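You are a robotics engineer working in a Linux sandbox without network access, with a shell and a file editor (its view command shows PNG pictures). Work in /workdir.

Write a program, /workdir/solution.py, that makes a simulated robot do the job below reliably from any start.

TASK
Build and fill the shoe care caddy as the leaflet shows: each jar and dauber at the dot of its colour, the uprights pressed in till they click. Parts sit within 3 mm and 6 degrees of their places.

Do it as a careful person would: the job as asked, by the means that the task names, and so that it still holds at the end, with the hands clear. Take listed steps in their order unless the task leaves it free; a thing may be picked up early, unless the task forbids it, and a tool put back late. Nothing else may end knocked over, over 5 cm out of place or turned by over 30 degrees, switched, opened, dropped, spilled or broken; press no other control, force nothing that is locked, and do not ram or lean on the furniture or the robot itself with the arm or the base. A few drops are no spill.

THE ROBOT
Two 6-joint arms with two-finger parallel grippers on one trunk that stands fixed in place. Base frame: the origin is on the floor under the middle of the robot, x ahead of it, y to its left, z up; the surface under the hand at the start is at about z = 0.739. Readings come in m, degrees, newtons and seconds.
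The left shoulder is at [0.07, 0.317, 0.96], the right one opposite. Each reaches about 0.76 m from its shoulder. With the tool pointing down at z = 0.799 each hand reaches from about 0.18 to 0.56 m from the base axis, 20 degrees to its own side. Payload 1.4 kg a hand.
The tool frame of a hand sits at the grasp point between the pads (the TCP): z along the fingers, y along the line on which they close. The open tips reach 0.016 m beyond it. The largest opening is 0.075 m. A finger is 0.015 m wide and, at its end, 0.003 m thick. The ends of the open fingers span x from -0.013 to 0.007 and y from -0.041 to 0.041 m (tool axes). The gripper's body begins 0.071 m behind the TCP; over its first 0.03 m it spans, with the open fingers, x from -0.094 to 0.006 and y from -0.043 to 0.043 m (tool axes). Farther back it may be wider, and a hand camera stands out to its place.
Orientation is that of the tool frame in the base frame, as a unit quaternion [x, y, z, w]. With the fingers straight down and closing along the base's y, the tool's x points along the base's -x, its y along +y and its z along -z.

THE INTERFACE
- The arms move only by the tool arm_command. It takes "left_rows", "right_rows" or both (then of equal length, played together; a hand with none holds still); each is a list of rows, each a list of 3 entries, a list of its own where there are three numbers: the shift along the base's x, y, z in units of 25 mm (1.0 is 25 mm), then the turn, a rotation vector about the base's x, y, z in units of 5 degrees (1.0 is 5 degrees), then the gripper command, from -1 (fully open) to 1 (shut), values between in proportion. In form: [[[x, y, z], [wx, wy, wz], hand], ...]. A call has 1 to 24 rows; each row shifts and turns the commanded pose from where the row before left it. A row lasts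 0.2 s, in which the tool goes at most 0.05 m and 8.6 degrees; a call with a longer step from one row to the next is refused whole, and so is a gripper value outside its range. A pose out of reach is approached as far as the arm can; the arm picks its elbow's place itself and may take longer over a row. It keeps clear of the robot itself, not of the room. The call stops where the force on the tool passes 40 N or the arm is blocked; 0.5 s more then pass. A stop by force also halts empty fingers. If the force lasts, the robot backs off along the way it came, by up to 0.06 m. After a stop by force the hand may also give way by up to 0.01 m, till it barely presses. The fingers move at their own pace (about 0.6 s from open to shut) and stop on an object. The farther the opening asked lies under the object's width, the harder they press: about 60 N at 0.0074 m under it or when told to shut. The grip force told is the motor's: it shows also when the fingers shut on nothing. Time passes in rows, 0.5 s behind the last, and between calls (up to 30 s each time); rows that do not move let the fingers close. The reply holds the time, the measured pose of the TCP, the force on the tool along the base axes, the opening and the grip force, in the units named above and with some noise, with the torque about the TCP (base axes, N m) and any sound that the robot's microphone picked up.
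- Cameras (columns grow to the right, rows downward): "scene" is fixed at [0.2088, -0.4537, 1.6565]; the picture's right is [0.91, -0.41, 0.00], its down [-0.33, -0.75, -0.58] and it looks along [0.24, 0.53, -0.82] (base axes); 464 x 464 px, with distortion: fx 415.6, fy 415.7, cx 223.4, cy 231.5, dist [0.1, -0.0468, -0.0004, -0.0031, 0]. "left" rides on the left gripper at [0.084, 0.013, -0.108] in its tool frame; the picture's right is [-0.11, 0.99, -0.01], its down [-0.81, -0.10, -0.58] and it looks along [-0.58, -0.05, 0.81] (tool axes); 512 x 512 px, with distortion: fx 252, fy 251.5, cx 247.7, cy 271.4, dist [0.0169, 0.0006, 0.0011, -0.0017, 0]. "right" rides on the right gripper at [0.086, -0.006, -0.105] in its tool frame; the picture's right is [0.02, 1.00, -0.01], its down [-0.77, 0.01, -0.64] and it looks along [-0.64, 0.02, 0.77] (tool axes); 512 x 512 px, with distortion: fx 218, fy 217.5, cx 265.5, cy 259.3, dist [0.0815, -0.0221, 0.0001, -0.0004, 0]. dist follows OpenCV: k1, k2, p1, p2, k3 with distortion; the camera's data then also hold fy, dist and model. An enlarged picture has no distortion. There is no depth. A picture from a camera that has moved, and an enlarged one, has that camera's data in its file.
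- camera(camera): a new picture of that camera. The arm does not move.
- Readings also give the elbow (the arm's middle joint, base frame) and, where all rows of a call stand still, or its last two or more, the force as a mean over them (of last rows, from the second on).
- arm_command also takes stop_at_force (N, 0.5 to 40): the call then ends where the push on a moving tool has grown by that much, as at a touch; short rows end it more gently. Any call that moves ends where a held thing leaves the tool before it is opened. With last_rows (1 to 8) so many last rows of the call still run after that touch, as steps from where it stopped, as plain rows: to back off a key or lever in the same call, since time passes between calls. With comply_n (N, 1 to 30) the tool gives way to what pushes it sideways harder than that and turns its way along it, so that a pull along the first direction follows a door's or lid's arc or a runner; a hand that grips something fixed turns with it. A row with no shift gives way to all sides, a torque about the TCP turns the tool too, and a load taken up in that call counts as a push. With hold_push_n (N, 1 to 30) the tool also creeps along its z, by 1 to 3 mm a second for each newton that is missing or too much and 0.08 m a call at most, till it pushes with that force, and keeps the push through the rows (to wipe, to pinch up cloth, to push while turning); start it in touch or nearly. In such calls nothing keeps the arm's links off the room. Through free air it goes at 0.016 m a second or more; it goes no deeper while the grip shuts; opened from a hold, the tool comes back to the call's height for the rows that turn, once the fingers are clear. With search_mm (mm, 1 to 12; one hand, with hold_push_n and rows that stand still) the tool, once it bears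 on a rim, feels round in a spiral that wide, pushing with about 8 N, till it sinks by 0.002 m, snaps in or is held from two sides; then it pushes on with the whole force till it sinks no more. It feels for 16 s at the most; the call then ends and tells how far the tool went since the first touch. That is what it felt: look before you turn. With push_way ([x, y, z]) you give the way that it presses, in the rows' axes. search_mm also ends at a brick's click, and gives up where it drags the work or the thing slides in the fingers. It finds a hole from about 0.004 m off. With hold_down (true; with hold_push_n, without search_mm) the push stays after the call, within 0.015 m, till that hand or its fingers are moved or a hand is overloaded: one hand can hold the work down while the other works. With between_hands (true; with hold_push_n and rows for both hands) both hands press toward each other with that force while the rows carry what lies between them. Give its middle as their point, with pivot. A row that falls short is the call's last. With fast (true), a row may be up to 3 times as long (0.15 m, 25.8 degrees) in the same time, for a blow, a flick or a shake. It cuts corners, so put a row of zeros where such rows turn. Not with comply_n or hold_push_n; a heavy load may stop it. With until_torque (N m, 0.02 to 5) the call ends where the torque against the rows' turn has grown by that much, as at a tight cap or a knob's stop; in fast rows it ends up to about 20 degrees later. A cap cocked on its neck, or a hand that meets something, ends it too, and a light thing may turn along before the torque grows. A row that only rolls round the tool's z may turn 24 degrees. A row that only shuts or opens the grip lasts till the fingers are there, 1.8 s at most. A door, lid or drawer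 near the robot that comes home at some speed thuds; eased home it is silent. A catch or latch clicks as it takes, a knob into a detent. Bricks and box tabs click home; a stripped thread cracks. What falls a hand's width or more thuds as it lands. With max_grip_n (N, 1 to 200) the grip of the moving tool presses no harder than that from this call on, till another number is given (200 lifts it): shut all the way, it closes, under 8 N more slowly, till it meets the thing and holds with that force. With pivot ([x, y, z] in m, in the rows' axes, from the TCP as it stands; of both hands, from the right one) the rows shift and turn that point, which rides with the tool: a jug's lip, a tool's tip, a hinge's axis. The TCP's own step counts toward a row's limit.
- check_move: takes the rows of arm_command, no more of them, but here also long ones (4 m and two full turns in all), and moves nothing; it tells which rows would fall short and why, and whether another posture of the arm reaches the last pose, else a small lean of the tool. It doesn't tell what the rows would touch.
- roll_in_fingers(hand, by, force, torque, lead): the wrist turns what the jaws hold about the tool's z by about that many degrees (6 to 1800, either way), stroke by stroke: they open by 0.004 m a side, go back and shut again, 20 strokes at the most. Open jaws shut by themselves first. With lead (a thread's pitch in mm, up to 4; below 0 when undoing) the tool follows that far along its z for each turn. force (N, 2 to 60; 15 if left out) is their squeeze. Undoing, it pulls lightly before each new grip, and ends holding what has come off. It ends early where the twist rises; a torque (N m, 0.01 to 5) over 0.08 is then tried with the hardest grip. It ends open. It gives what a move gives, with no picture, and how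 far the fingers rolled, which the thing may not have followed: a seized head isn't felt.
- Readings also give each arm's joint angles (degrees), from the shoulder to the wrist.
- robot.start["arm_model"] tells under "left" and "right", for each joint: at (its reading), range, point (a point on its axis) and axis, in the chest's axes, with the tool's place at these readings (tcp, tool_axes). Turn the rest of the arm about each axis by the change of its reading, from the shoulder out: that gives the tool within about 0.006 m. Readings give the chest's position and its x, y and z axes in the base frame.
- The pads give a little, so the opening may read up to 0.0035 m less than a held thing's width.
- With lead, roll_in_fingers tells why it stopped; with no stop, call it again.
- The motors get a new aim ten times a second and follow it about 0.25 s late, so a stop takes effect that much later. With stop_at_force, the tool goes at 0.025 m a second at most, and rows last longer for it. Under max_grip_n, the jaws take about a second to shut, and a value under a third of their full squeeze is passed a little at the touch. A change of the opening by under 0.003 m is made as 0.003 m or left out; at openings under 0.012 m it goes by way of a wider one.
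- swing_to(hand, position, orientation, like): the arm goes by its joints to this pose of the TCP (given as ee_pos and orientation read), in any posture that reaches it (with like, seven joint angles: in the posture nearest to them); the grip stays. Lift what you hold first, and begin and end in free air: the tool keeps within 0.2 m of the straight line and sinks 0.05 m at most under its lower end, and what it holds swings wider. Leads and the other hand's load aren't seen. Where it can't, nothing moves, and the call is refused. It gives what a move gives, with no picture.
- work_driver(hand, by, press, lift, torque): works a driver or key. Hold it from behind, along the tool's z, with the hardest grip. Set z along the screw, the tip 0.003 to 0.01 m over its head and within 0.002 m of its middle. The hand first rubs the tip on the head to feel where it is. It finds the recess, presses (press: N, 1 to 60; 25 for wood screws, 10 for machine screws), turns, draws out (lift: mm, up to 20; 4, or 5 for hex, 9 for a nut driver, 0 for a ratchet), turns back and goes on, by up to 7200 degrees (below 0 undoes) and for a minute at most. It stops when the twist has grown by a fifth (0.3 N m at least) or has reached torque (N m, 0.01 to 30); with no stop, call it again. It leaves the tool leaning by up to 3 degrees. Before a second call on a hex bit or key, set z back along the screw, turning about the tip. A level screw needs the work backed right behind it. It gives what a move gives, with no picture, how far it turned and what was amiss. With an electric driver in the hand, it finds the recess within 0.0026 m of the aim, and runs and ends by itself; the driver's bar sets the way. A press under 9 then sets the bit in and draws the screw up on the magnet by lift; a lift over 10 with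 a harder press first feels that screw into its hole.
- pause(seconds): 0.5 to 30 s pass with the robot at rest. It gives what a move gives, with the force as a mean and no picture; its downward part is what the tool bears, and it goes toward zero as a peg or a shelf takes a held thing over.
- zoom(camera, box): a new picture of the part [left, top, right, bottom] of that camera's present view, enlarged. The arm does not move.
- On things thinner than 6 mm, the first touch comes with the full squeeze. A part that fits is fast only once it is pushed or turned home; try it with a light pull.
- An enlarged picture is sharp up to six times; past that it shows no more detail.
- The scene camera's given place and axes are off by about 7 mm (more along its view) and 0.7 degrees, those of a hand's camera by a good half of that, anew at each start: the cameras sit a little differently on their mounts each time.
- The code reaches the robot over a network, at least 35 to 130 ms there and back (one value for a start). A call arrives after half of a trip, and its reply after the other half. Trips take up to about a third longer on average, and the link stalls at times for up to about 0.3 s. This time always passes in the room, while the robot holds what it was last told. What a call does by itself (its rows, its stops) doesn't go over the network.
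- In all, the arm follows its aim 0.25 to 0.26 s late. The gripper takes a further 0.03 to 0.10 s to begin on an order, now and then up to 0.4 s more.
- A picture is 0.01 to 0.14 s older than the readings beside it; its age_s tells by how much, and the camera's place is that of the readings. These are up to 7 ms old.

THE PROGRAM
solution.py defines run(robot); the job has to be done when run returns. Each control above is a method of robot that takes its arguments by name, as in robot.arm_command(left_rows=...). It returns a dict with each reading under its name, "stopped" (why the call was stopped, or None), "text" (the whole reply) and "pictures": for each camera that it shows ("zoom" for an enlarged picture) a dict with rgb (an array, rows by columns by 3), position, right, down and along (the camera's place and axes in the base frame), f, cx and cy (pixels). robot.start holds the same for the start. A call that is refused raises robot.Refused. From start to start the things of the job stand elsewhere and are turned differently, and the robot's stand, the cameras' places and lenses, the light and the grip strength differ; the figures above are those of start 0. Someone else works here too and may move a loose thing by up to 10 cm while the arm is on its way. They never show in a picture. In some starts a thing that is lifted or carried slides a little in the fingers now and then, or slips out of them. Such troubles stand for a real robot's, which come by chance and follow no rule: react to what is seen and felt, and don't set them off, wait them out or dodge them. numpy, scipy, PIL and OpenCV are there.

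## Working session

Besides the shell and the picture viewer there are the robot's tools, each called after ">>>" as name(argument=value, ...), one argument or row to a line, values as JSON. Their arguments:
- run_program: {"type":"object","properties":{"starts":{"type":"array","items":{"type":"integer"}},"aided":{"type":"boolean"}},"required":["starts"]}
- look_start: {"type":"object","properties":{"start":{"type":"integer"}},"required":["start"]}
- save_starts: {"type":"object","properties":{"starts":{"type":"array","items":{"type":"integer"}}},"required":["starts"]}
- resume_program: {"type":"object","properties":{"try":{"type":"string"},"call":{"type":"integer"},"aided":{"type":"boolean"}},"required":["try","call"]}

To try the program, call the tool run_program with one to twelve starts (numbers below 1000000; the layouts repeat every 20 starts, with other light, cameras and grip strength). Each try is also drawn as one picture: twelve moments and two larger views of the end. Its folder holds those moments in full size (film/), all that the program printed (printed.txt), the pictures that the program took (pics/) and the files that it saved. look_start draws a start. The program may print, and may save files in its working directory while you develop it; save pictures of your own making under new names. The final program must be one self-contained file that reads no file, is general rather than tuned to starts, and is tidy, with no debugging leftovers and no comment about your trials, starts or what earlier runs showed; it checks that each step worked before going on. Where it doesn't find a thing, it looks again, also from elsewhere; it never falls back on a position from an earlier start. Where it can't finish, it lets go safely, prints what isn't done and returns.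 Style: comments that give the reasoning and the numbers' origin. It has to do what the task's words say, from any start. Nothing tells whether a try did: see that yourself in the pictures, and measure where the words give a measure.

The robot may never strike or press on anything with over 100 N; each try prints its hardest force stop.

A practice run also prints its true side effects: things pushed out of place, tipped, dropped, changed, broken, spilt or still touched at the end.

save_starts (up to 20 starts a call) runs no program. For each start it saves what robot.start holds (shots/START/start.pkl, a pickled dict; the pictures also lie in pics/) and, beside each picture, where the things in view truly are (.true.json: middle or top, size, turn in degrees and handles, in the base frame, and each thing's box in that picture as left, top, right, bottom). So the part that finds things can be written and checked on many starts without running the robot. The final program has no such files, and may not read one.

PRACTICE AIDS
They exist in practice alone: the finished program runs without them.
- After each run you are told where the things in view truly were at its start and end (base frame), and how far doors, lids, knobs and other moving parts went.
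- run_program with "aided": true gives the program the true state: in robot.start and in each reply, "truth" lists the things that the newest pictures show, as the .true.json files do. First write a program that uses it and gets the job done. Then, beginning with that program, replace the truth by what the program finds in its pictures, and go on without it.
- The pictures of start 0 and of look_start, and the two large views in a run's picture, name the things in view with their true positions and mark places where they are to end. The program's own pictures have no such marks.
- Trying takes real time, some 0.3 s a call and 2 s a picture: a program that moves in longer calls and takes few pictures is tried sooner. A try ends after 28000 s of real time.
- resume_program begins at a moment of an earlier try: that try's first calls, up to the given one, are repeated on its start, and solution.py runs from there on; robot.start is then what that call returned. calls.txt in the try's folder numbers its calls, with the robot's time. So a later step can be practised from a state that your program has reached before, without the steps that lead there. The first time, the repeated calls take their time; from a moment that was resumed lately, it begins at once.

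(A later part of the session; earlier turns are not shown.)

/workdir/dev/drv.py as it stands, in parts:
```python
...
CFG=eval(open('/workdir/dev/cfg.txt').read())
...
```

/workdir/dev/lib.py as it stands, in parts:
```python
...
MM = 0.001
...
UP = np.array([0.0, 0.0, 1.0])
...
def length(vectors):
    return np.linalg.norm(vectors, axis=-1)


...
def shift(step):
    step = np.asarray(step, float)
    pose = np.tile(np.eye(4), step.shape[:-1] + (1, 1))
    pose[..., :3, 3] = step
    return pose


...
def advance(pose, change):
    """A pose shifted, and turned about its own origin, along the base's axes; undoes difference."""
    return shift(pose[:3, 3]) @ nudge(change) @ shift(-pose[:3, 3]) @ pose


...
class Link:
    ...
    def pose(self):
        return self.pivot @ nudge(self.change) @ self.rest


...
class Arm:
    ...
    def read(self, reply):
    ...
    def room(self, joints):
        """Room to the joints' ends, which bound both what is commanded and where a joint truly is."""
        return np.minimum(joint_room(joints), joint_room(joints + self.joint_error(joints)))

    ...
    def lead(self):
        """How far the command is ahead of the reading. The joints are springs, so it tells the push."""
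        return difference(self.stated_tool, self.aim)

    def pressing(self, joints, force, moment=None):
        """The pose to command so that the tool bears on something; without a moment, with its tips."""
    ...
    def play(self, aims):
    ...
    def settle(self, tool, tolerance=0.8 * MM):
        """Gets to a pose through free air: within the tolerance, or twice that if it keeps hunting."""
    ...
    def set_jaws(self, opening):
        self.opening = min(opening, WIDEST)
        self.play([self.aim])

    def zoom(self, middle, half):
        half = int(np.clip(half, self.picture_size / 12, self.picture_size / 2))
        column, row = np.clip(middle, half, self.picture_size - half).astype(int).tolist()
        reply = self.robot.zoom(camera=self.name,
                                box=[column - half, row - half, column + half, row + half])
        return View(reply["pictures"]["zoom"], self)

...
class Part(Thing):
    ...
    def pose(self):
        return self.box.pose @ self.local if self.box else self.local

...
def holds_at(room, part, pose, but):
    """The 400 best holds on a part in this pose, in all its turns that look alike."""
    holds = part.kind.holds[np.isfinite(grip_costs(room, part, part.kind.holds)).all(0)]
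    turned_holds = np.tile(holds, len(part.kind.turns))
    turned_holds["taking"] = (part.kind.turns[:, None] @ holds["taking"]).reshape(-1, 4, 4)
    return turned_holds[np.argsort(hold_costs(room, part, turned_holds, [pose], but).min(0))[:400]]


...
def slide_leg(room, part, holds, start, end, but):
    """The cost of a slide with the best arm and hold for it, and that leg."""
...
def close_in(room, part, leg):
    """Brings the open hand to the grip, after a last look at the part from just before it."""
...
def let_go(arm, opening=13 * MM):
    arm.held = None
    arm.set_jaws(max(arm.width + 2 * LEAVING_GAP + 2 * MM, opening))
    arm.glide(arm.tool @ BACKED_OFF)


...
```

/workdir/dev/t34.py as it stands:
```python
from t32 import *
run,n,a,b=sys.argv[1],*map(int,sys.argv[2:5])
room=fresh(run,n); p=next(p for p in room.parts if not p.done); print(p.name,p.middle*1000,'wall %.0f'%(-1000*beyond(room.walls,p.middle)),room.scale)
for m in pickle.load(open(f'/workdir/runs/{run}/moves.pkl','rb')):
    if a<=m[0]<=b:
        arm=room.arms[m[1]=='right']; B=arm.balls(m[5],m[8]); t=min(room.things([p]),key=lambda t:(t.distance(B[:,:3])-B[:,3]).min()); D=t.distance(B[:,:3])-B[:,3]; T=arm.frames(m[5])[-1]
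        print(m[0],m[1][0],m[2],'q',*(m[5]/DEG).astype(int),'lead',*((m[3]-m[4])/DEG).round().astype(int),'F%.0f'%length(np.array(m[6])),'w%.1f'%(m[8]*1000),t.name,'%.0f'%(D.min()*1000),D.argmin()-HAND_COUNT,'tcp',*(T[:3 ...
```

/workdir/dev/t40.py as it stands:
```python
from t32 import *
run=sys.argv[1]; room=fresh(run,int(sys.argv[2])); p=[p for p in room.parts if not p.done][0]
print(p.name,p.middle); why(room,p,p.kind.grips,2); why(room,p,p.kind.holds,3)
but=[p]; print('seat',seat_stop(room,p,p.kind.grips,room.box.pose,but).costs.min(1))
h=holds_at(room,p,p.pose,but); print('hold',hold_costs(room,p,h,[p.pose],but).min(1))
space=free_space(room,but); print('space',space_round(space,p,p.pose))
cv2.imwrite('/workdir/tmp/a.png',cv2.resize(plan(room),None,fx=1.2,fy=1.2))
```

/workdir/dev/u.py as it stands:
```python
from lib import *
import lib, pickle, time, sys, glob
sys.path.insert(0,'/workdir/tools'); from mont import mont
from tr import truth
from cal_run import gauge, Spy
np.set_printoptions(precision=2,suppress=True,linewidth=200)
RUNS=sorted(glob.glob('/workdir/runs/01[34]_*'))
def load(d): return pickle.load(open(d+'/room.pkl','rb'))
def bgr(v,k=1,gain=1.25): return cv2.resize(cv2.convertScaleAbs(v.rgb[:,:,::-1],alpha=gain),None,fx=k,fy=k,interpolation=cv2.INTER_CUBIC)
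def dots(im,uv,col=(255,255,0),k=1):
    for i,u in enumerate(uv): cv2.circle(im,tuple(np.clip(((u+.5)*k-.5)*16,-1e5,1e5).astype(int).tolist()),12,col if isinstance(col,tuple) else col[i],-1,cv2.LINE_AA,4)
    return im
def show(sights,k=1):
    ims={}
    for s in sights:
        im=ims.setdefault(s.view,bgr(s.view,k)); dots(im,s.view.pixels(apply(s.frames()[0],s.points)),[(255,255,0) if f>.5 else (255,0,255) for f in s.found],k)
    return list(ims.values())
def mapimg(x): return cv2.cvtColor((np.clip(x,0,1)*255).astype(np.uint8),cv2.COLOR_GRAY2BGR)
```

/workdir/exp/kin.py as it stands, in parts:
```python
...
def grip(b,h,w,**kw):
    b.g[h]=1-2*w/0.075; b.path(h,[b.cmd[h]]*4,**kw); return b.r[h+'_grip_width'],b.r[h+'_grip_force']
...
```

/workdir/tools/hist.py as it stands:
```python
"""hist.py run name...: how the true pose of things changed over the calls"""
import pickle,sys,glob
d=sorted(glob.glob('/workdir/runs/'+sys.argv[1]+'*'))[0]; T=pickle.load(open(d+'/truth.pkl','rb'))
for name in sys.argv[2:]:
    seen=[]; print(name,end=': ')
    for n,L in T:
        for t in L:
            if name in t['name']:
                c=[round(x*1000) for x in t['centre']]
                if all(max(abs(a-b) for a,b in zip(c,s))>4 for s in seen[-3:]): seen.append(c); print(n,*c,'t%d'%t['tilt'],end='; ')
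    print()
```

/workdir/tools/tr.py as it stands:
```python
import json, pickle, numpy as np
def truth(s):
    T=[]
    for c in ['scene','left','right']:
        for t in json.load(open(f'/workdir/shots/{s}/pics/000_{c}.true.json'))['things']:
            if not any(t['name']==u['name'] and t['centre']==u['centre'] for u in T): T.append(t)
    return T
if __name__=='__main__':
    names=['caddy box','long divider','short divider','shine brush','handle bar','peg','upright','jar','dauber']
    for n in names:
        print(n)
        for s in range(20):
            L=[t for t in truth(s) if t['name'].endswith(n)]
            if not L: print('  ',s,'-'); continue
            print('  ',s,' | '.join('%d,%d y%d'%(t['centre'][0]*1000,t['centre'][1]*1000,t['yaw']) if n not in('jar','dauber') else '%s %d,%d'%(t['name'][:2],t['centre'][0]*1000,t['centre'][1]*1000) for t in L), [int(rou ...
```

```bash
cd /workdir && tools/L 033_start44 1010 1250 | cut -c1-90 | head -70; python dev/t34.py 033_start44 1010 1155 1166 | cut -c1-150
```

```text
CHECKPOINT 1010 bar cpu 286
PLAN 3.3 right False
LAST LOOK 0.99 [ 1.1 0.7 0.3 0.1 -0. -0. ]
GRASP 37.9 38.3
 1032 off 0.7 -0.0 57.6 rot -0.1 0.2 0.1 push 0 0 0 m 91 94 - 83 - 86 93 91
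 1038 off -0.8 0.2 41.3 rot 0.1 0.2 0.3 push 1 -1 6 m 90 93 - 79 - 84 95 92
 1047 off -0.4 0.3 40.5 rot 0.1 -0.1 -0.0 push 2 -1 -0 m 91 93 - 80 - 85 95 92
 1050 off -0.6 -0.1 35.8 rot -0.2 0.3 0.2 push 0 0 0 m 90 95 - 80 - 85 95 92
!! 1051 heard: pop
 1053 off -0.8 0.5 29.5 rot 0.0 0.2 0.3 push 1 -1 2 m 92 95 - 82 - 88 94 94
 1056 off 0.0 0.6 24.7 rot -0.1 -0.0 -0.2 push 1 -1 1 m 93 94 - 82 - 88 94 93
 1059 off 0.3 0.6 21.1 rot -0.1 -0.1 -0.2 push 1 -1 0 m 90 94 64 79 - 91 94 93
 1062 off 0.3 -0.1 15.9 rot -0.1 -0.2 0.1 push 0 -1 0 m 96 96 81 76 - 87 95 92
 1065 off 0.5 -0.0 13.0 rot -0.1 -0.1 0.1 push -0 -1 -1 m 96 95 86 79 - 87 95 91
 1068 off -0.6 -0.3 7.0 rot -0.1 -0.0 0.1 push 1 -1 -1 m 95 95 84 83 - 90 95 92
 1071 off -0.2 -0.2 0.8 rot 0.3 0.1 -0.0 push 0 -1 -1 m 96 95 94 82 - 90 95 92
 1074 off 0.2 -0.2 0.5 rot 0.2 0.0 -0.1 push 1 -0 -2 m 97 94 90 81 - 87 95 92
SEATED 0.97 [ 0.4 -0.3 0.5 -0.2 0. -0.1]
LAST LOOK 0.98 [-0.8 0.1 0.3 -0.1 0. 0.7]
GRASP 16.3 16.8
SEATED 0.9 [ 0.1 -0.4 0.7 -0. -0. 0.2]
LAST LOOK 0.94 [-4. -1.6 3.1 0.3 -0.2 -0.8]
GRASP 16.3 16.8
!! 1114 heard: pop
!! 1116 heard: snap
SEATED 0.8 [ 0.5 -0.2 0.8 -0.1 -0. -0.8]
LAST LOOK 0.97 [-0.6 -0.4 0.4 0. -0. 0.3]
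GRASP 16.3 16.8
!! 1139 heard: pop, pop
SEATED 0.89 [-0.2 -0.3 0.6 -0. 0.1 0. ]
LAST LOOK 0.94 [-4.1 -0.7 2.9 0.4 -0. -0.2]
GRASP 16.3 16.8
!! 1159 heard: snap
!! 1163 stopped in row 2 (left hand): the arm was blocked; the commanded pose is now the m
Trouble: the left arm was stopped: stopped in row 2 (left hand): the arm was blocked; the 
!! 1166 heard: pop
LAST LOOK 0.99 [ 0.8 0. -2.4 0.3 0.3 -0.9]
GRASP 16.3 16.8
!! 1206 heard: snap
!! 1210 heard: pop
SEATED 0.8 [ 0.5 -0.3 0.1 0. 0.1 -0.4]
LAST LOOK 0.98 [-2.6 -0.3 0.1 0.2 0.2 0.1]
GRASP 16.2 16.8
SEATED 0.89 [-0.2 -0.2 0.5 -0.1 0. -0. ]
LAST LOOK 0.97 [-0.6 0.4 0.3 0.5 0.1 -0.2]
GRASP 16.3 16.8
!! 1240 heard: snap
!! 1244 stopped in row 2 (left hand): the arm was blocked; the commanded pose is now the m
Trouble: the left arm was stopped: stopped in row 2 (left hand): the arm was blocked; the 
LAST LOOK 0.97 [-2. -0.2 0.2 0.2 0.2 0.6]
GRASP 16.3 16.8
SEATED 0.89 [-0.2 0. 0.2 -0. 0.1 -0. ]
LAST LOOK 0.95 [-2.6 -0.3 3.1 0.2 -0.1 -0.3]
GRASP 16.2 16.8
bar [ 583.07 -179.93  743.45] wall 325 1.0689836700332596
1155 l 3 q -22 55 -44 54 -37 42 lead 0 0 -1 1 0 0 F1 w24.3 upright -1 -80 tcp 545 1 909 in tool -14 3 248
1156 l 3 q -22 55 -43 53 -37 42 lead 0 0 -2 1 0 0 F2 w24.3 upright -2 -80 tcp 544 2 904 in tool -19 5 245
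1157 l 1 q -22 55 -43 53 -36 42 lead 0 0 -1 1 0 0 F2 w16.3 upright -7 -79 tcp 543 1 904 in tool -20 7 245
1158 l 2 q -22 55 -42 53 -36 42 lead 0 4 1 4 4 0 F8 w16.3 upright -6 -80 tcp 544 4 901 in tool -27 4 244
1159 l 2 q -22 55 -42 53 -36 42 lead 0 6 3 6 6 0 F18 w16.3 upright -6 -80 tcp 544 5 900 in tool -29 4 244
1160 l 2 q -22 54 -40 52 -35 42 lead 0 9 4 9 9 1 F23 w16.3 upright -7 -80 tcp 542 6 895 in tool -36 5 241
1161 l 2 q -22 54 -39 51 -35 42 lead 0 11 4 11 11 1 F29 w16.3 upright -7 -80 tcp 542 9 888 in tool -45 4 237
1162 l 23 q -22 55 -40 52 -35 42 lead 0 11 6 10 11 1 F28 w16.3 upright -7 -80 tcp 542 8 888 in tool -44 5 236
1164 l 2 q -22 53 -38 49 -37 41 lead 0 0 0 0 0 0 F4 w16.3 upright -5 -77 tcp 545 3 901 in tool -19 0 244
1165 l 1 q -22 53 -38 49 -36 41 lead 0 0 0 0 -1 0 F3 w24.3 upright 1 -74 tcp 546 5 900 in tool -23 -2 244
1166 l 6 q -19 49 -36 55 -36 45 lead 0 -1 0 -1 -2 0 F7 w24.3 upright 16 -80 tcp 536 37 916 in tool -47 4 277
```

```bash
cd /workdir && python - <<'E'
import pickle,numpy as np
T=pickle.load(open('runs/033_start44/truth.pkl','rb'))
print([t for t in T[-1][1] if t['name']=='upright'][:1])
last=None
for n,L in T:
    if 1040<=n<=1215:
        s=[(t['name'][:2],*(np.array(t['centre'])*1000).round().astype(int).tolist(),t['tilt']) for t in L if t['name'] in('upright','caddy box') and t['centre'][0]>.4]
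        if s!=last and len(s)==2: print(n,*[' '.join(map(str,x)) for x in s],end=' | '); last=s
E
tools/P 033_start44 0.6 3 w1074 w1166 w1212
```

```text
[{'name': 'upright', 'centre': [0.545, 0.005, 0.824], 'size': [0.017, 0.043, 0.16], 'yaw': 14.0, 'tilt': 0, 'foot_top_z': [0.744, 0.904]}]
1040 ca 419 -15 754 0 up 548 4 824 0 | 1096 ca 419 -15 754 0 up 547 4 824 0 | 1105 ca 419 -15 754 0 up 548 4 824 0 | 1106 ca 419 -15 754 0 up 547 4 824 0 | 1112 ca 419 -15 754 0 up 548 4 824 0 | 1113 ca 419 -15 754 0 up 548 4 823 0 | 1114 ca 419 -15 754 0 up 548 4 824 0 | 1116 ca 419 -15 754 0 up 547 4 824 0 | 1127 ca 419 -15 754 0 up 548 4 824 0 | 1128 ca 419 -15 754 0 up 547 4 824 0 | 1139 ca 417 -15 754 0 up 545 4 824 0 | 1140 ca 417 -15 754 0 up 546 4 824 0 | 1157 ca 417 -15 754 0 up 545 3 824 0 | 1158 ca 417 -15 754 0 up 545 4 824 0 | 1159 ca 417 -15 754 0 up 545 3 824 0 | 1207 ca 417 -15 754 0 up 546 3 824 0 | 1208 ca 417 -15 754 0 up 545 3 824 0 | 
```

View /workdir/tmp/a.png

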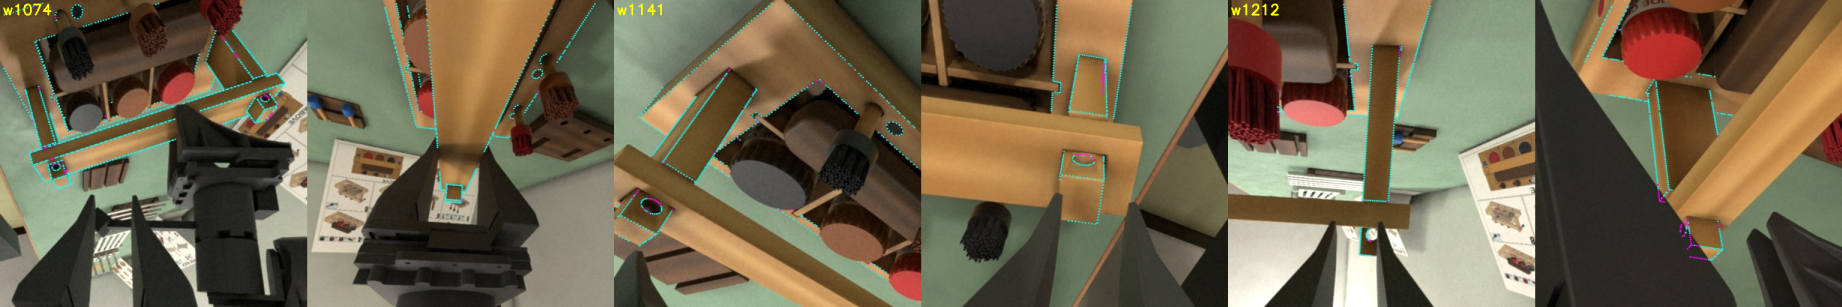

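```bash
cd /workdir && python - <<'E'
import glob,re
for f in sorted(glob.glob('runs/02[6-9]*/log.txt')+glob.glob('runs/03*/log.txt')):
    out=[];on=False
    for l in open(f):
        w=l.split()
        if w[0]=='CHECKPOINT' and w[2] in('upright','bar','peg'): out.append('|'+w[2][0].upper()); on=True
        elif on and w[0]=='GRASP': out.append('g')
        elif on and w[0]=='SEATED': out.append('.')
        elif 'heard' in l: out.append(w[1][-2:]+''.join(x[0] for x in re.findall('snap|pop|thud|click',l)).upper())
    if any('P' in o[2:] for o in out): print(f[5:-8],' '.join(out).replace(' g','g').replace(' .','.')[:330])
E
```

```text
028_start0 |Ug 18S. |Ug 82S. |B |Bg 52PP 55SS. |Pg. |Pg.
028_start16 |Ug 94S. |Ug 55S. |B |Bg 31P 34S. 09P 72S |Pg |Pg 58P. 00SP 09S |Pg |Pg |P.
028_start18 |Ug 16S. |Ug 94S. |Bg 73P 77S. 02P 03S |Pg. |Pg.
028_start19 |Ug 34S. |Ug 07S. |B |B |B |B |Bg 46P 50S. |Pg. |Pg 25P. 27S
031_start32 |Ug 43S. |Ug 11S. |Bg 66P 69S. |Pg. |Pg.
031_start34 |Ug 05S. |Ug 82S. |B |Bg 45PP 48SS. |Pg. |Pg.
032_start21 |Ug 62S. |Ug 25S. |B |Bg. |Pg. |Pg 44P 47S.
032_start27 |Ug 21S. |Ug 00S. |Bg 62P 65S. |Pg. |Pg.
033_start40 |Ug 72S. |Ug 41S. |B |B |B |Bg 42P 45S. |Pg. |Pg 59P 62S.
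033_start41 |Ug 46S. |Ug 17S. |B |Bg 69P 72S. |Pg. |Pg 23P 26S.
033_start44 |Ug 60S. |Ug 53S. |B |B |B |B |Bg 51P.g.g 14P 16S.g 39PP.g 59S 66Pg 06S 10P.g.g 40Sg.g 19P. 29Pg 32S.g 67S 74Pg 31P.g 52S 56P.g 68S 78P.g 96S 04Pg 59S.g 76S. 95Pg 98S 07PP.g 20Sg 86S.g 05P 07P.g 23S 32P.g 48S 55Pg 11S. 25S 32Pg 33S 38PP.g 50S.g 82Sg 61PP.g 81S. 07Pg 09S 17P
033_start47 |Ug 29S. |Ug 95S. |Bg 40P 43S. |Pg |P 49P 52S. |Pg.
033_start49 |Ug 78S. |Ug 60S. |Bg 23PP 26S 30S. |Pg. |Pg.
```

```bash
cd /workdir && cat > dev/exp1.py <<'E'
"""what makes an upright pop and snap"""
from lib import *
import time
def experiment(room,robot):
    up=[p for p in room.parts if p.name=='upright'][0]; but=[up]
    cost,leg=slide_leg(room,up,holds_at(room,up,up.pose,but),up.pose,up.pose,but); arm=leg.arm
    def say(t):
        r=robot.last; u=min([x for x in r.get('truth',[]) if x['name']=='upright'] or [None],key=lambda x:x and length(x['centre']-up.middle))
        print('X',t,robot.n,'t%.1f'%r['time'],'lead',(arm.lead[:3]*1000).round(),u and (u['foot_top_z'],u['tilt']))
    def wait(n,s=.5):
        for _ in range(n): arm.read(robot.pause(seconds=s))
        say('waited')
    def shove(axis,n=12):
        a0=arm.aim; p=arm.sounds['pop']
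        for k in range(n):
            arm.play([shift(axis*2*MM*(k+1))@a0])
            if arm.sounds['pop']>p: break
        say('shoved %d'%(2*k+2)); return a0
    close_in(room,up,leg); arm.settle(up.pose@leg.grip['taking']); say('ready'); print(robot.last.keys())
    ax=up.pose[:3,X]
    a0=shove(ax); wait(4,1); arm.play([a0]); say('back'); wait(10)
    for j in range(2):
        a0=shove(ax*(-1)**j); arm.play([a0]); say('back')
        for _ in range(8): r=robot.zoom(camera='left',box=[200,200,300,300]); time.sleep(.4)
        print([k for k in r],r['text'][:200]); wait(1); wait(6)
    a0=shove(ax); arm.play([a0]); wait(10)
    def grab(): arm.settle(up.pose@leg.grip['taking']); arm.set_jaws(0); say('gripped')
    def drop(): arm.set_jaws(.026); say('opened'); wait(8)
    grab(); a0=shove(up.pose[:3,Y]); arm.play([a0]); say('back'); drop()
    grab(); j=arm.joints
    for f in (5,10,16,22,28): arm.play([arm.pressing(j,-f*UP)]); say('press %d'%f)
    arm.play([advance(arm.stated_tool,s*arm.lead) for s in (.7,.4,.1)]); say('eased'); drop()
    grab(); a0=shove(UP,10); wait(3); arm.play([a0]); say('back'); drop()
    grab(); j=arm.joints
    for f in (3,6,10,16): arm.play([arm.pressing(j,-f*UP)]); say('press %d'%f)
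    arm.play([advance(arm.stated_tool,s*arm.lead) for s in (.7,.4,.1)]); say('eased'); drop()
    let_go(arm)
E
python - <<'E'
s=open('/workdir/dev/drv.py').read()
s=s.replace("""                b(room)
""","""                b(room)
                if CFG.get('exp'): __import__(CFG['exp']).experiment(room,SPY[0])
""")
open('/workdir/dev/drv.py','w').write(s)
E
echo "dict(only=('upright',),exp='exp1')" > dev/cfg.txt
```

```text
(no output)
```

>>> run_program(
  starts=[44],
  aided=true,
)

```text
start 44: the program ran to its end; ended at 898 s after 585 calls; force stops 0; side effects: none; picture: runs/034_start44/film.png
truly, at the start (base frame, m): caddy box middle [0.462, -0.029, 0.754], turned 89.0 degrees; long divider middle [0.469, -0.313, 0.755], turned -90.0 degrees; short divider middle [0.384, -0.313, 0.755], turned -180.0 degrees; short divider middle [0.426, -0.313, 0.755], turned 179.0 degrees; shine brush middle [0.525, -0.475, 0.759], turned 171.0 degrees; handle bar middle [0.699, 0.125, 0.744], turned 88.0 degrees; black cream jar middle [0.413, 0.395, 0.759], turned 107.0 degrees; black cream dauber middle [0.486, 0.175, 0.793], turned -103.0 degrees; brown cream jar middle [0.628, 0.36, 0.759], turned 34.0 degrees; brown cream dauber middle [0.493, 0.292, 0.793], turned 17.0 degrees; red cream jar middle [0.724, 0.326, 0.759], turned -93.0 degrees; red cream dauber middle [0.49, 0.233, 0.793], turned -170.0 degrees; peg middle [0.641, -0.196, 0.747], turned -91.0 degrees; peg middle [0.64, -0.246, 0.747], turned -91.0 degrees; upright middle [0.562, 0.277, 0.82], turned 86.0 degrees; upright middle [0.556, 0.181, 0.82], turned 86.0 degrees
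truly, at the end (base frame, m): caddy box middle [0.466, -0.031, 0.754], turned 90.0 degrees; long divider middle [0.469, -0.313, 0.755], turned -90.0 degrees; short divider middle [0.384, -0.313, 0.755], turned -180.0 degrees; short divider middle [0.426, -0.313, 0.755], turned 179.0 degrees; shine brush middle [0.525, -0.475, 0.759], turned 171.0 degrees; handle bar middle [0.699, 0.125, 0.744], turned 88.0 degrees; black cream jar middle [0.413, 0.395, 0.759], turned 107.0 degrees; black cream dauber middle [0.486, 0.175, 0.793], turned -103.0 degrees; brown cream jar middle [0.628, 0.36, 0.759], turned 34.0 degrees; brown cream dauber middle [0.493, 0.292, 0.793], turned 17.0 degrees; red cream jar middle [0.724, 0.326, 0.759], turned -93.0 degrees; red cream dauber middle [0.49, 0.233, 0.793], turned -170.0 degrees; peg middle [0.641, -0.196, 0.747], turned -91.0 degrees; peg middle [0.64, -0.246, 0.747], turned -91.0 degrees; upright middle [0.475, 0.098, 0.824], turned 90.0 degrees; upright middle [0.475, -0.16, 0.825], turned -90.0 degrees
```

```bash
cd /workdir && grep -v "^  \|^CLOSE" runs/034_start44/log.txt | sed 's/  */ /g' | cut -c1-420
```

```text
BOX 297 3.9 [1.2 1.4]
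CHECKPOINT 214 upright cpu 100
PLAN 4.9 left True
LAST LOOK 0.98 [-0.1 -1.5 0.9 -0.1 -0.3 -0.3]
GRASP 16.6 16.8
CHECKPOINT 246 upright cpu 103
PLAN 0.8 right False
LAST LOOK 0.99 [ 0.4 -0.5 0.5 -0.1 0.1 0.3]
GRASP 16.6 16.8
!! 300 heard: snap
SEATED 0.92 [ 0.2 -0.1 1. -0.2 -0.2 -0.9]
CHECKPOINT 306 upright cpu 107
PLAN 1.1 left False
LAST LOOK 0.97 [-0.1 0.3 0.7 -0.3 -0.2 0. ]
GRASP 16.6 16.8
!! 374 heard: snap
SEATED 0.81 [-0. -0.2 0.8 -0.3 -0. -0.5]
LAST LOOK 0.96 [ 2.8 -0.9 -0.2 0.2 -0.5 0. ]
X ready 393 t715.7 lead [-1. -1. 4.] ([0.744, 0.904], 0)
dict_keys(['stopped', 'text', 'time', 'left_ee_pos', 'left_orientation', 'left_wrist_force', 'left_moment', 'left_grip_width', 'left_grip_force', 'left_joint angles', 'left_elbow', 'right_ee_pos', 'right_orientation', 'right_wrist_force', 'right_moment', 'right_grip_width', 'right_grip_force', 'right_joint angles', 'right_elbow', "right joints allow a turn about the tool's z of", 'chest position', 'chest axes', 'trut
!! 396 heard: pop
X shoved 6 396 t718.1 lead [-1. -3. 3.] ([0.744, 0.904], 1)
X waited 400 t724.7 lead [-1. -3. 3.] ([0.744, 0.904], 1)
!! 401 heard: snap
X back 401 t725.5 lead [-0. -2. 2.] ([0.744, 0.904], 0)
X waited 411 t736.4 lead [-0. -2. 2.] ([0.744, 0.904], 0)
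!! 416 heard: pop
X shoved 10 416 t740.4 lead [-2. -5. 2.] ([0.744, 0.904], 1)
!! 417 heard: snap
X back 417 t741.2 lead [-1. -1. -1.] ([0.744, 0.904], 0)
['stopped', 'text', '5.13 times; it has an f, cx and cy of its own', 'truth', 'pictures'] 5.13 times; it has an f, cx and cy of its own
X waited 426 t746.3 lead [-1. -1. -1.] ([0.744, 0.904], 0)
X waited 432 t752.9 lead [-1. -1. -1.] ([0.744, 0.904], 0)
!! 444 heard: pop
X shoved 24 444 t762.5 lead [ 0. 13. -0.] ([0.744, 0.904], 1)
X back 445 t763.3 lead [ 0. -1. 3.] ([0.744, 0.904], 0)
['stopped', 'text', '5.13 times; it has an f, cx and cy of its own', 'truth', 'pictures'] 5.13 times; it has an f, cx and cy of its own
X waited 454 t768.3 lead [ 0. -1. 3.] ([0.744, 0.904], 0)
X waited 460 t774.9 lead [ 0. -1. 3.] ([0.744, 0.904], 0)
X shoved 24 472 t784.5 lead [ -2. -17. 2.] ([0.743, 0.904], 1)
X waited 483 t796.2 lead [-1. -2. -2.] ([0.744, 0.904], 0)
X gripped 490 t804.4 lead [-1. -1. 0.] ([0.746, 0.906], 1)
X shoved 24 502 t814.1 lead [10. 0. 2.] ([0.745, 0.906], 2)
X back 503 t814.9 lead [-5. 0. 1.] ([0.745, 0.906], 1)
X opened 504 t815.9 lead [-1. 1. 3.] ([0.745, 0.905], 0)
X waited 512 t824.7 lead [-1. 1. 3.] ([0.745, 0.905], 0)
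X gripped 520 t834.0 lead [ 0. -0. 2.] ([0.745, 0.905], 0)
X press 5 521 t834.8 lead [-10. -5. -15.] ([0.745, 0.905], 0)
X press 10 522 t835.6 lead [-21. -8. -29.] ([0.745, 0.905], 1)
X press 16 523 t836.4 lead [-35. -14. -45.] ([0.745, 0.905], 1)
!! 524 heard: snap
X press 22 524 t837.2 lead [-49. -17. -57.] ([0.744, 0.904], 0)
X press 28 525 t838.0 lead [-62. -22. -69.] ([0.744, 0.904], 0)
X eased 526 t839.2 lead [ -9. -5. -13.] ([0.744, 0.904], 0)
X opened 527 t840.2 lead [-4. -4. -8.] ([0.744, 0.904], 0)
X waited 535 t848.9 lead [-4. -4. -8.] ([0.744, 0.904], 0)
!! 539 heard: pop
X gripped 539 t853.6 lead [ 1. -1. 3.] ([0.744, 0.904], 0)
X shoved 20 549 t861.6 lead [-0. -1. 8.] ([0.759, 0.919], 0)
X waited 552 t864.8 lead [-0. -1. 8.] ([0.759, 0.919], 0)
X back 553 t865.6 lead [-0. -0. 2.] ([0.745, 0.905], 0)
X opened 554 t866.6 lead [ 0. -1. 2.] ([0.745, 0.905], 0)
X waited 562 t875.3 lead [ 0. -1. 2.] ([0.745, 0.905], 0)
X gripped 565 t878.7 lead [ 1. -0. 2.] ([0.745, 0.905], 0)
X press 3 566 t879.5 lead [-7. -3. -9.] ([0.745, 0.905], 0)
X press 6 567 t880.3 lead [-13. -5. -17.] ([0.745, 0.905], 0)
X press 10 568 t881.1 lead [-22. -7. -29.] ([0.745, 0.905], 0)
X press 16 569 t881.9 lead [-35. -13. -44.] ([0.745, 0.905], 0)
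X eased 570 t883.1 lead [-5. -3. -8.] ([0.745, 0.905], 0)
X opened 571 t883.9 lead [-1. -1. -2.] ([0.745, 0.905], 0)
X waited 579 t892.6 lead [-1. -1. -2.] ([0.745, 0.905], 0)
Not done: the uprights' click.
```

```bash
cd /workdir; echo "dict()" > dev/cfg.txt; cd dev; sed -i 's/; why(room,p,p.kind.holds,3)/\nif len(p.kind.holds): why(room,p,p.kind.holds,3)/; s/^h=holds_at/if len(p.kind.holds): h=holds_at/' t40.py; python t40.py 033_start45 1038; ../tools/L 033_start47 959 1060 | cut -c1-80 | head -32; python mv.py 033_start47 988 1003 | cut -c1-70; ../tools/L 033_start48 649 670 | cut -c1-150|head -8; python ../tools/hist.py 033_start48 'red cream jar' | cut -c1-300;  python ../tools/hist.py 033_start48 'shine brush' | cut -c1-500
```

```text
peg [ 0.69 -0.16  0.75]
peg right wall,things,clutter [195.73  50.     4.22] lean 34 [ 16.  79. -59.  37. -15.  25.]
peg right wall,things,clutter [208.27  29.42   3.99] lean 41 [ 17.  69. -36.  17. -18.  24.]
seat [1.17 2.02]
space -0.020396078054371138
CHECKPOINT 959 peg cpu 207
PLAN 2.7 right False
LAST LOOK 1.0 [ 1. 0.7 0.8 -0. -0.1 0. ]
GRASP 14.9 16.3
Trouble: the left arm was stopped: out of reach.
Trouble: the left arm was stopped: out of reach.
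Trouble: the left arm was stopped: out of reach.
Trouble: the left arm was stopped: out of reach.
CHECKPOINT 1016 peg cpu 223
PLAN 1.6 right False
 1022 off 0.5 -0.4 52.2 rot 0.2 -0.2 0.0 push 0 0 0 m 78 98 92 88 97 -
 1027 off -0.2 0.0 36.7 rot 0.0 0.0 -0.0 push 2 -3 0 m 98 96 91 84 97 -
 1030 off 0.4 -0.2 31.7 rot 0.2 0.3 -0.0 push -1 0 0 m 91 97 93 87 95 60
 1033 off -0.2 -0.4 26.9 rot 0.4 -0.3 0.0 push 0 1 -0 m 96 98 92 83 96 80
 1036 off -0.1 0.6 21.9 rot -0.1 -0.1 -0.0 push 0 0 0 m 93 98 90 83 98 93
 1039 off 0.0 0.2 17.0 rot -0.1 0.2 0.0 push -0 -0 0 m 93 98 90 84 98 85
 1042 off 0.1 0.3 13.2 rot -0.2 0.5 0.0 push -1 -0 -1 m 94 99 88 84 97 77
 1045 off -0.4 -0.3 9.6 rot 0.1 0.3 -0.0 push -0 0 -2 m 91 94 91 80 98 85
 1048 off 0.3 0.8 5.4 rot -0.0 0.2 0.0 push -1 -1 -3 m 89 97 90 79 97 89
!! 1049 heard: pop
 1051 off -0.8 -0.2 1.0 rot 0.0 0.1 -0.0 push -0 -0 -3 m 89 94 90 80 97 85
!! 1052 heard: snap
 1054 off 0.5 -0.3 -1.5 rot 0.1 -0.5 0.0 push -1 0 -3 m 92 87 89 80 96 91
SEATED 0.97 [ 0.7 -0. -0.8 0.6 -2.1 0. ]
CHECKPOINT 1059 peg cpu 228
PLAN 3.1 right False
LAST LOOK 1.0 [-0.1 -1.6 1. -0.2 -0.3 0.7]
GRASP 14.9 16.3
033_start47
988 l 33 q -98 34 -44 81 30 73 lead 0 0 0 0 0 0 F1  arms 40 11 4 stand
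990 l 23 q -98 37 -50 81 30 74 lead 0 0 0 0 0 0 F2  arms 37 11 4 stand
992 l 26 q -98 37 -51 81 30 74 lead 0 0 0 0 0 0 F1  arms 36 11 4 stand
994 l 20 q -57 -4 -10 80 37 105 lead 1 0 0 0 0 0 F1  arms 222 11 9 sta
997 l 7 q -74 7 -31 78 26 105 lead 0 0 -1 0 0 0 F6  arms 165 -18 8 sta
1002 l 57 q -63 3 -23 79 -13 -97 lead 0 0 -1 0 -1 0 F2  arms 167 -50 -
CHECKPOINT 649 red jar cpu 204
PLAN 1.5 left False
LAST LOOK 0.95 [-2.1 -0.9 -0.2 -0. 0. -0. ]
GRASP 48.5 50.2
!! 665 stopped in row 14 (left hand): the held thing left the tool; the commanded pose is now the measured one
Trouble: the left arm was stopped: stopped in row 14 (left hand): the held thing left the tool; the commanded pose is now the measured one.
CLOSE red jar 0.42 [-20. -6. -0.]
CLOSE red jar 0.33 [-25. -13. 0.]
red cream jar: 1 454 402 756 t0; 662 455 402 768 t0; 663 454 402 779 t0; 664 454 401 799 t0; 665 472 125 792 t0; 753 434 23 764 t180; 
shine brush: 1 617 -339 756 t0; 437 616 -341 765 t0; 487 601 -331 756 t0; 488 580 -326 757 t1; 489 565 -316 756 t0; 513 564 -317 765 t1; 514 565 -317 778 t0; 515 563 -317 798 t0; 516 349 64 814 t0; 518 354 69 817 t1; 524 353 69 802 t1; 528 351 69 772 t1; 531 351 69 765 t1; 753 346 66 764 t0; 
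```

View /workdir/tmp/a.png

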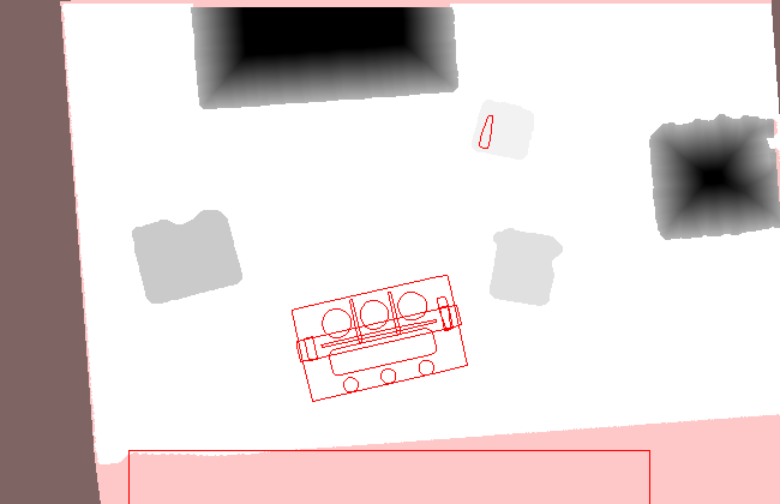

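```bash
cd /workdir && python - <<'E'
import pickle,numpy as np
T=pickle.load(open('runs/033_start48/truth.pkl','rb'))
for name,a,b in (('shine brush',435,446),('red cream jar',663,680)):
  for n,L in T:
    if a<=n<=b: print(n,*[(*(np.array(t['centre'])*1000).round().astype(int).tolist(),t['tilt']) for t in L if t['name']==name],end='; ')
  print()
E
python dev/mv.py 033_start48 664 670 | cut -c1-150; sed -n 436,441p runs/033_start48/calls.txt | tr '\n' ';'; sed -n 662,668p runs/033_start48/calls.txt| tr '\n' ';'; python dev/mv.py 033_start47 988 988; ls runs/033_start48/r0[67]*.jpg | tr '\n' ' ' | sed 's/runs.033_start48.//g'; tools/P 033_start48 0.7 2 r700 r716
```

```text
435 (617, -341, 756, 0); 436 (613, -341, 757, 1); 437 (616, -341, 765, 0); 438 (616, -343, 756, 0); 439 (616, -343, 756, 0); 440 (616, -343, 756, 0); 441 (616, -343, 756, 0); 442 (616, -343, 756, 0); 443 (616, -343, 756, 0); 444 (616, -343, 756, 0); 445 (616, -343, 756, 0); 446 (616, -343, 756, 0); 
663 (454, 402, 779, 0); 664 (454, 401, 799, 0); 665 (472, 125, 792, 0); 666 (472, 125, 792, 0); 667 (472, 125, 792, 0); 668 (472, 125, 792, 0); 669 (472, 125, 792, 0); 670 (472, 125, 792, 0); 671 (472, 125, 792, 0); 672 (472, 125, 792, 0); 673 (472, 125, 792, 0); 674 (472, 125, 792, 0); 675 (472, 125, 792, 0); 676 (472, 125, 792, 0); 677 (472, 125, 792, 0); 678 (472, 125, 792, 0); 679 (472, 125, 792, 0); 680 (472, 125, 792, 0); 
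033_start48
664 l 5 q 8 38 0 52 0 81 lead 1 -2 1 -1 -1 1 F1 red jar arms 495 2 -9 stand 92 3 tcp 448 404 822
666 l 18 q -36 49 -31 72 0 72 lead 0 0 0 0 0 0 F1 red jar arms 203 9 -18 stand 63 3 tcp 446 58 875
667 l 1 q -36 49 -31 72 0 72 lead 0 0 0 0 0 0 F1  arms 203 9 -18 stand 63 3 tcp 446 59 873
668 l 6 q -36 49 -42 83 0 73 lead 0 0 0 0 0 0 F5  arms 202 10 -18 stand 63 3 tcp 448 58 921
669 l 16 q -73 -16 12 83 39 92 lead 0 0 0 0 0 0 F3  arms 254 11 7 stand 53 10 tcp 249 128 1122
436 759.3 s arm_command;437 760.5 s arm_command;438 762.9 s arm_command;439 763.9 s arm_command;440 764.9 s arm_command;441 766.7 s arm_command;662 1113.8 s arm_command;663 1115.0 s arm_command;664 1116.6 s arm_command;665 1120.5 s arm_command;666 1121.2 s arm_command;667 1122.2 s arm_command;668 1124.0 s arm_command;033_start47
988 l 33 q -98 34 -44 81 30 73 lead 0 0 0 0 0 0 F1  arms 40 11 4 stand -51 7 tcp 123 -153 1082
r0605.jpg r0607.jpg r0654.jpg 
```

View /workdir/tmp/a.png

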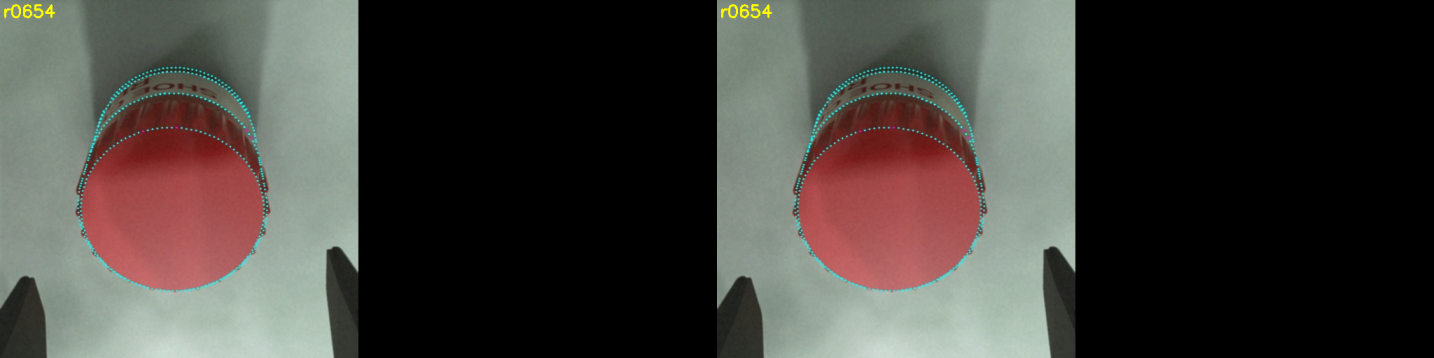

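```bash
cd /workdir && python dev/mv.py 033_start48 748 757 | cut -c1-120; python - <<'E'
import pickle,numpy as np
T=pickle.load(open('runs/033_start48/truth.pkl','rb'))
for n,L in T:
    if 751<=n<=755: print(n,*[(*(np.array(t['centre'])*1000).round().astype(int).tolist(),t['tilt']) for t in L if t['name'] in ('red cream jar','caddy box','shine brush')],end='; ')
E
cat dev/u.py | head -40; cat dev/syn.py | head -50
```

```text
033_start48
749 l 22 q -17 27 8 24 -3 -36 lead 0 0 0 0 0 0 F2  arms 362 9 -18 stand 114 3 tcp 488 129 880
751 l 14 q -2 64 -46 71 -19 -24 lead 0 1 -1 1 0 0 F9  arms 450 5 -18 stand 94 3 tcp 522 206 828
754 l 27 q -48 51 -20 70 21 99 lead 0 0 -1 0 1 0 F1  arms 132 9 -18 stand 56 3 tcp 419 42 839
756 l 21 q -4 55 -35 54 -16 6 lead 0 0 0 0 0 0 F7  arms 440 5 -18 stand 76 3 tcp 560 218 845
751 (360, 46, 751, 0) (352, 69, 764, 0) (472, 125, 792, 0); 752 (360, 46, 751, 0) (352, 69, 764, 0) (472, 125, 792, 0); 753 (360, 46, 751, 0) (346, 66, 764, 0) (434, 23, 764, 180); 754 (360, 46, 751, 0) (346, 66, 764, 0) (434, 23, 764, 180); 755 (360, 46, 751, 0) (346, 66, 764, 0) (434, 23, 764, 180); from lib import *
import lib, pickle, time, sys, glob
sys.path.insert(0,'/workdir/tools'); from mont import mont
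from tr import truth
from cal_run import gauge, Spy
np.set_printoptions(precision=2,suppress=True,linewidth=200)
RUNS=sorted(glob.glob('/workdir/runs/01[34]_*'))
def load(d): return pickle.load(open(d+'/room.pkl','rb'))
def bgr(v,k=1,gain=1.25): return cv2.resize(cv2.convertScaleAbs(v.rgb[:,:,::-1],alpha=gain),None,fx=k,fy=k,interpolation=cv2.INTER_CUBIC)
def dots(im,uv,col=(255,255,0),k=1):
    for i,u in enumerate(uv): cv2.circle(im,tuple(np.clip(((u+.5)*k-.5)*16,-1e5,1e5).astype(int).tolist()),12,col if isinstance(col,tuple) else col[i],-1,cv2.LINE_AA,4)
    return im
def show(sights,k=1):
    ims={}
    for s in sights:
        im=ims.setdefault(s.view,bgr(s.view,k)); dots(im,s.view.pixels(apply(s.frames()[0],s.points)),[(255,255,0) if f>.5 else (255,0,255) for f in s.found],k)
    return list(ims.values())
def mapimg(x): return cv2.cvtColor((np.clip(x,0,1)*255).astype(np.uint8),cv2.COLOR_GRAY2BGR)
"""rooms made from the true layouts, without pictures"""
from u import *
class Dummy:
    def __init__(s,n): s.start=pickle.load(open(f'/workdir/shots/{n}/start.pkl','rb'))
def true_pose(part,t):
    R=spin(Z,t['yaw']*DEG)@(ON_SIDE if part.kind.name=='peg' else np.eye(4))
    return shift(t['centre'])@R@shift(-part.shape.middle)
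def assign(room,T,G=np.eye(4)):
    T=list(T)
    for p in room.parts:
        for t in T:
            if t['name'].endswith(p.kind.name) and (p.colour or '') in t['name']: p.pose=G@true_pose(p,t); T.remove(t); break
def synth(n):
    room=Room(Dummy(n)); T=truth(n); b=T[[t['name'] for t in T].index('caddy box')]
    room.scale=b['size'][0]/.2775; room.table=b['foot_top_z'][0]; room.box.pose=shift(b['centre'][:2]+[room.table])@spin(Z,b['yaw']*DEG)
    dc=lib.dot_colours; lib.dot_colours=lambda *a:CREAMS[::-1]; room.parts=list_parts(room,[]); lib.dot_colours=dc; assign(room,T)
    room.walls=ConvexHull(grid((-1,1.2),(-1,1))).equations; room.clutter[:]=0
    for p in room.things():
        if p.kind.rack and p.kind.name!='long divider': room.clutter[footprints([p],.03 if p.kind.name!='peg' else .01)]=p.kind.rack
    room.bare=(room.clutter==0)&(CELL_PLACES[...,0]>.16)
    for a in room.arms: a.joints=a.mirrored(PARKED); a.stated_tool=a.stated(a.joints)
    return room
```

```bash
cd /workdir && python - <<'E'
import glob,re,collections
C=collections.Counter()
for f in sorted(glob.glob('runs/028*/log.txt')+glob.glob('runs/03[123]*/log.txt')):
    on=False
    for l in open(f):
        w=l.split()
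        if w[0]=='CHECKPOINT': on=w[2]=='upright'
        elif l.startswith('  '): last=int(w[0])
        elif on and 'snap' in l: C[int(w[1])-last]+=1; on=False
print(sorted(C.items()))
E
cat src/00_head.py; sed -n '/^def lookouts/,/^def go_and_view/p' src/55_calibrate.py | head -50; cat tools/ed.py
```

```text
[(1, 10), (2, 18), (3, 14)]
"""Build and fill the shoe care caddy."""
import collections
import contextlib
import functools
import itertools
import re

import cv2
import numpy as np
from scipy import ndimage
from scipy.optimize import least_squares
from scipy.spatial import ConvexHull
from scipy.spatial.transform import Rotation


class Trouble(Exception):
    """A step did not work. The text says what was seen or felt."""


class NoWay(Trouble):
    """A move could not be planned, so nothing has moved."""
def lookouts(room, arm, count=3000):
    """Random postures that keep the hand above everything, with the camera's pose in each."""
    joints = arm.mirrored(RANDOM.uniform((-80, -25, -55, 45, -40, -110),
                                              (75, 45, 25, 84, 40, 110), (count, 6)))
    balls = arm.balls(joints, arm.width)
    joints = joints[(balls[..., Z] - balls[..., 3]).min(1) > room.table + TALLEST + 0.02]
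    joints = joints[room.clearance(arm, joints, arm.width) > 20 * MM]
    return joints, arm.frames(joints)[-1] @ arm.mount


def in_clear_view(arm, cameras, points):
    """Which points each camera pose has in the part of its view that the gripper leaves free."""
    local = apply(inverse(cameras), points)
    across, down = np.moveaxis(local[..., :2] / np.maximum(local[..., 2:], MM), -1, 0)
    edge = 0.43 * arm.picture_size / arm.focal
    return (np.abs(across) < edge) & (down > -edge) & (down < np.minimum(np.abs(across) - 0.2, 0.1))


def go_and_view(room, arm, points, but=(), eyes=(), other=None):
def sub(f,a,b):
    f='/workdir/'+f if '/' in f else __import__('glob').glob(f'/workdir/src/{f}*')[0]
    s=open(f).read(); assert s.count(a)==1,(f,a,s.count(a)); open(f,'w').write(s.replace(a,b))
def cut(f,a,z,b):
    """replace from the start of a up to the start of z (or the end if z is None)"""
    f='/workdir/'+f if '/' in f else __import__('glob').glob(f'/workdir/src/{f}*')[0]
    s=open(f).read(); assert s.count(a)==1,(f,a,s.count(a)); i=s.index(a); j=len(s) if z is None else s.index(z,i); open(f,'w').write(s[:i]+b+s[j:])
```

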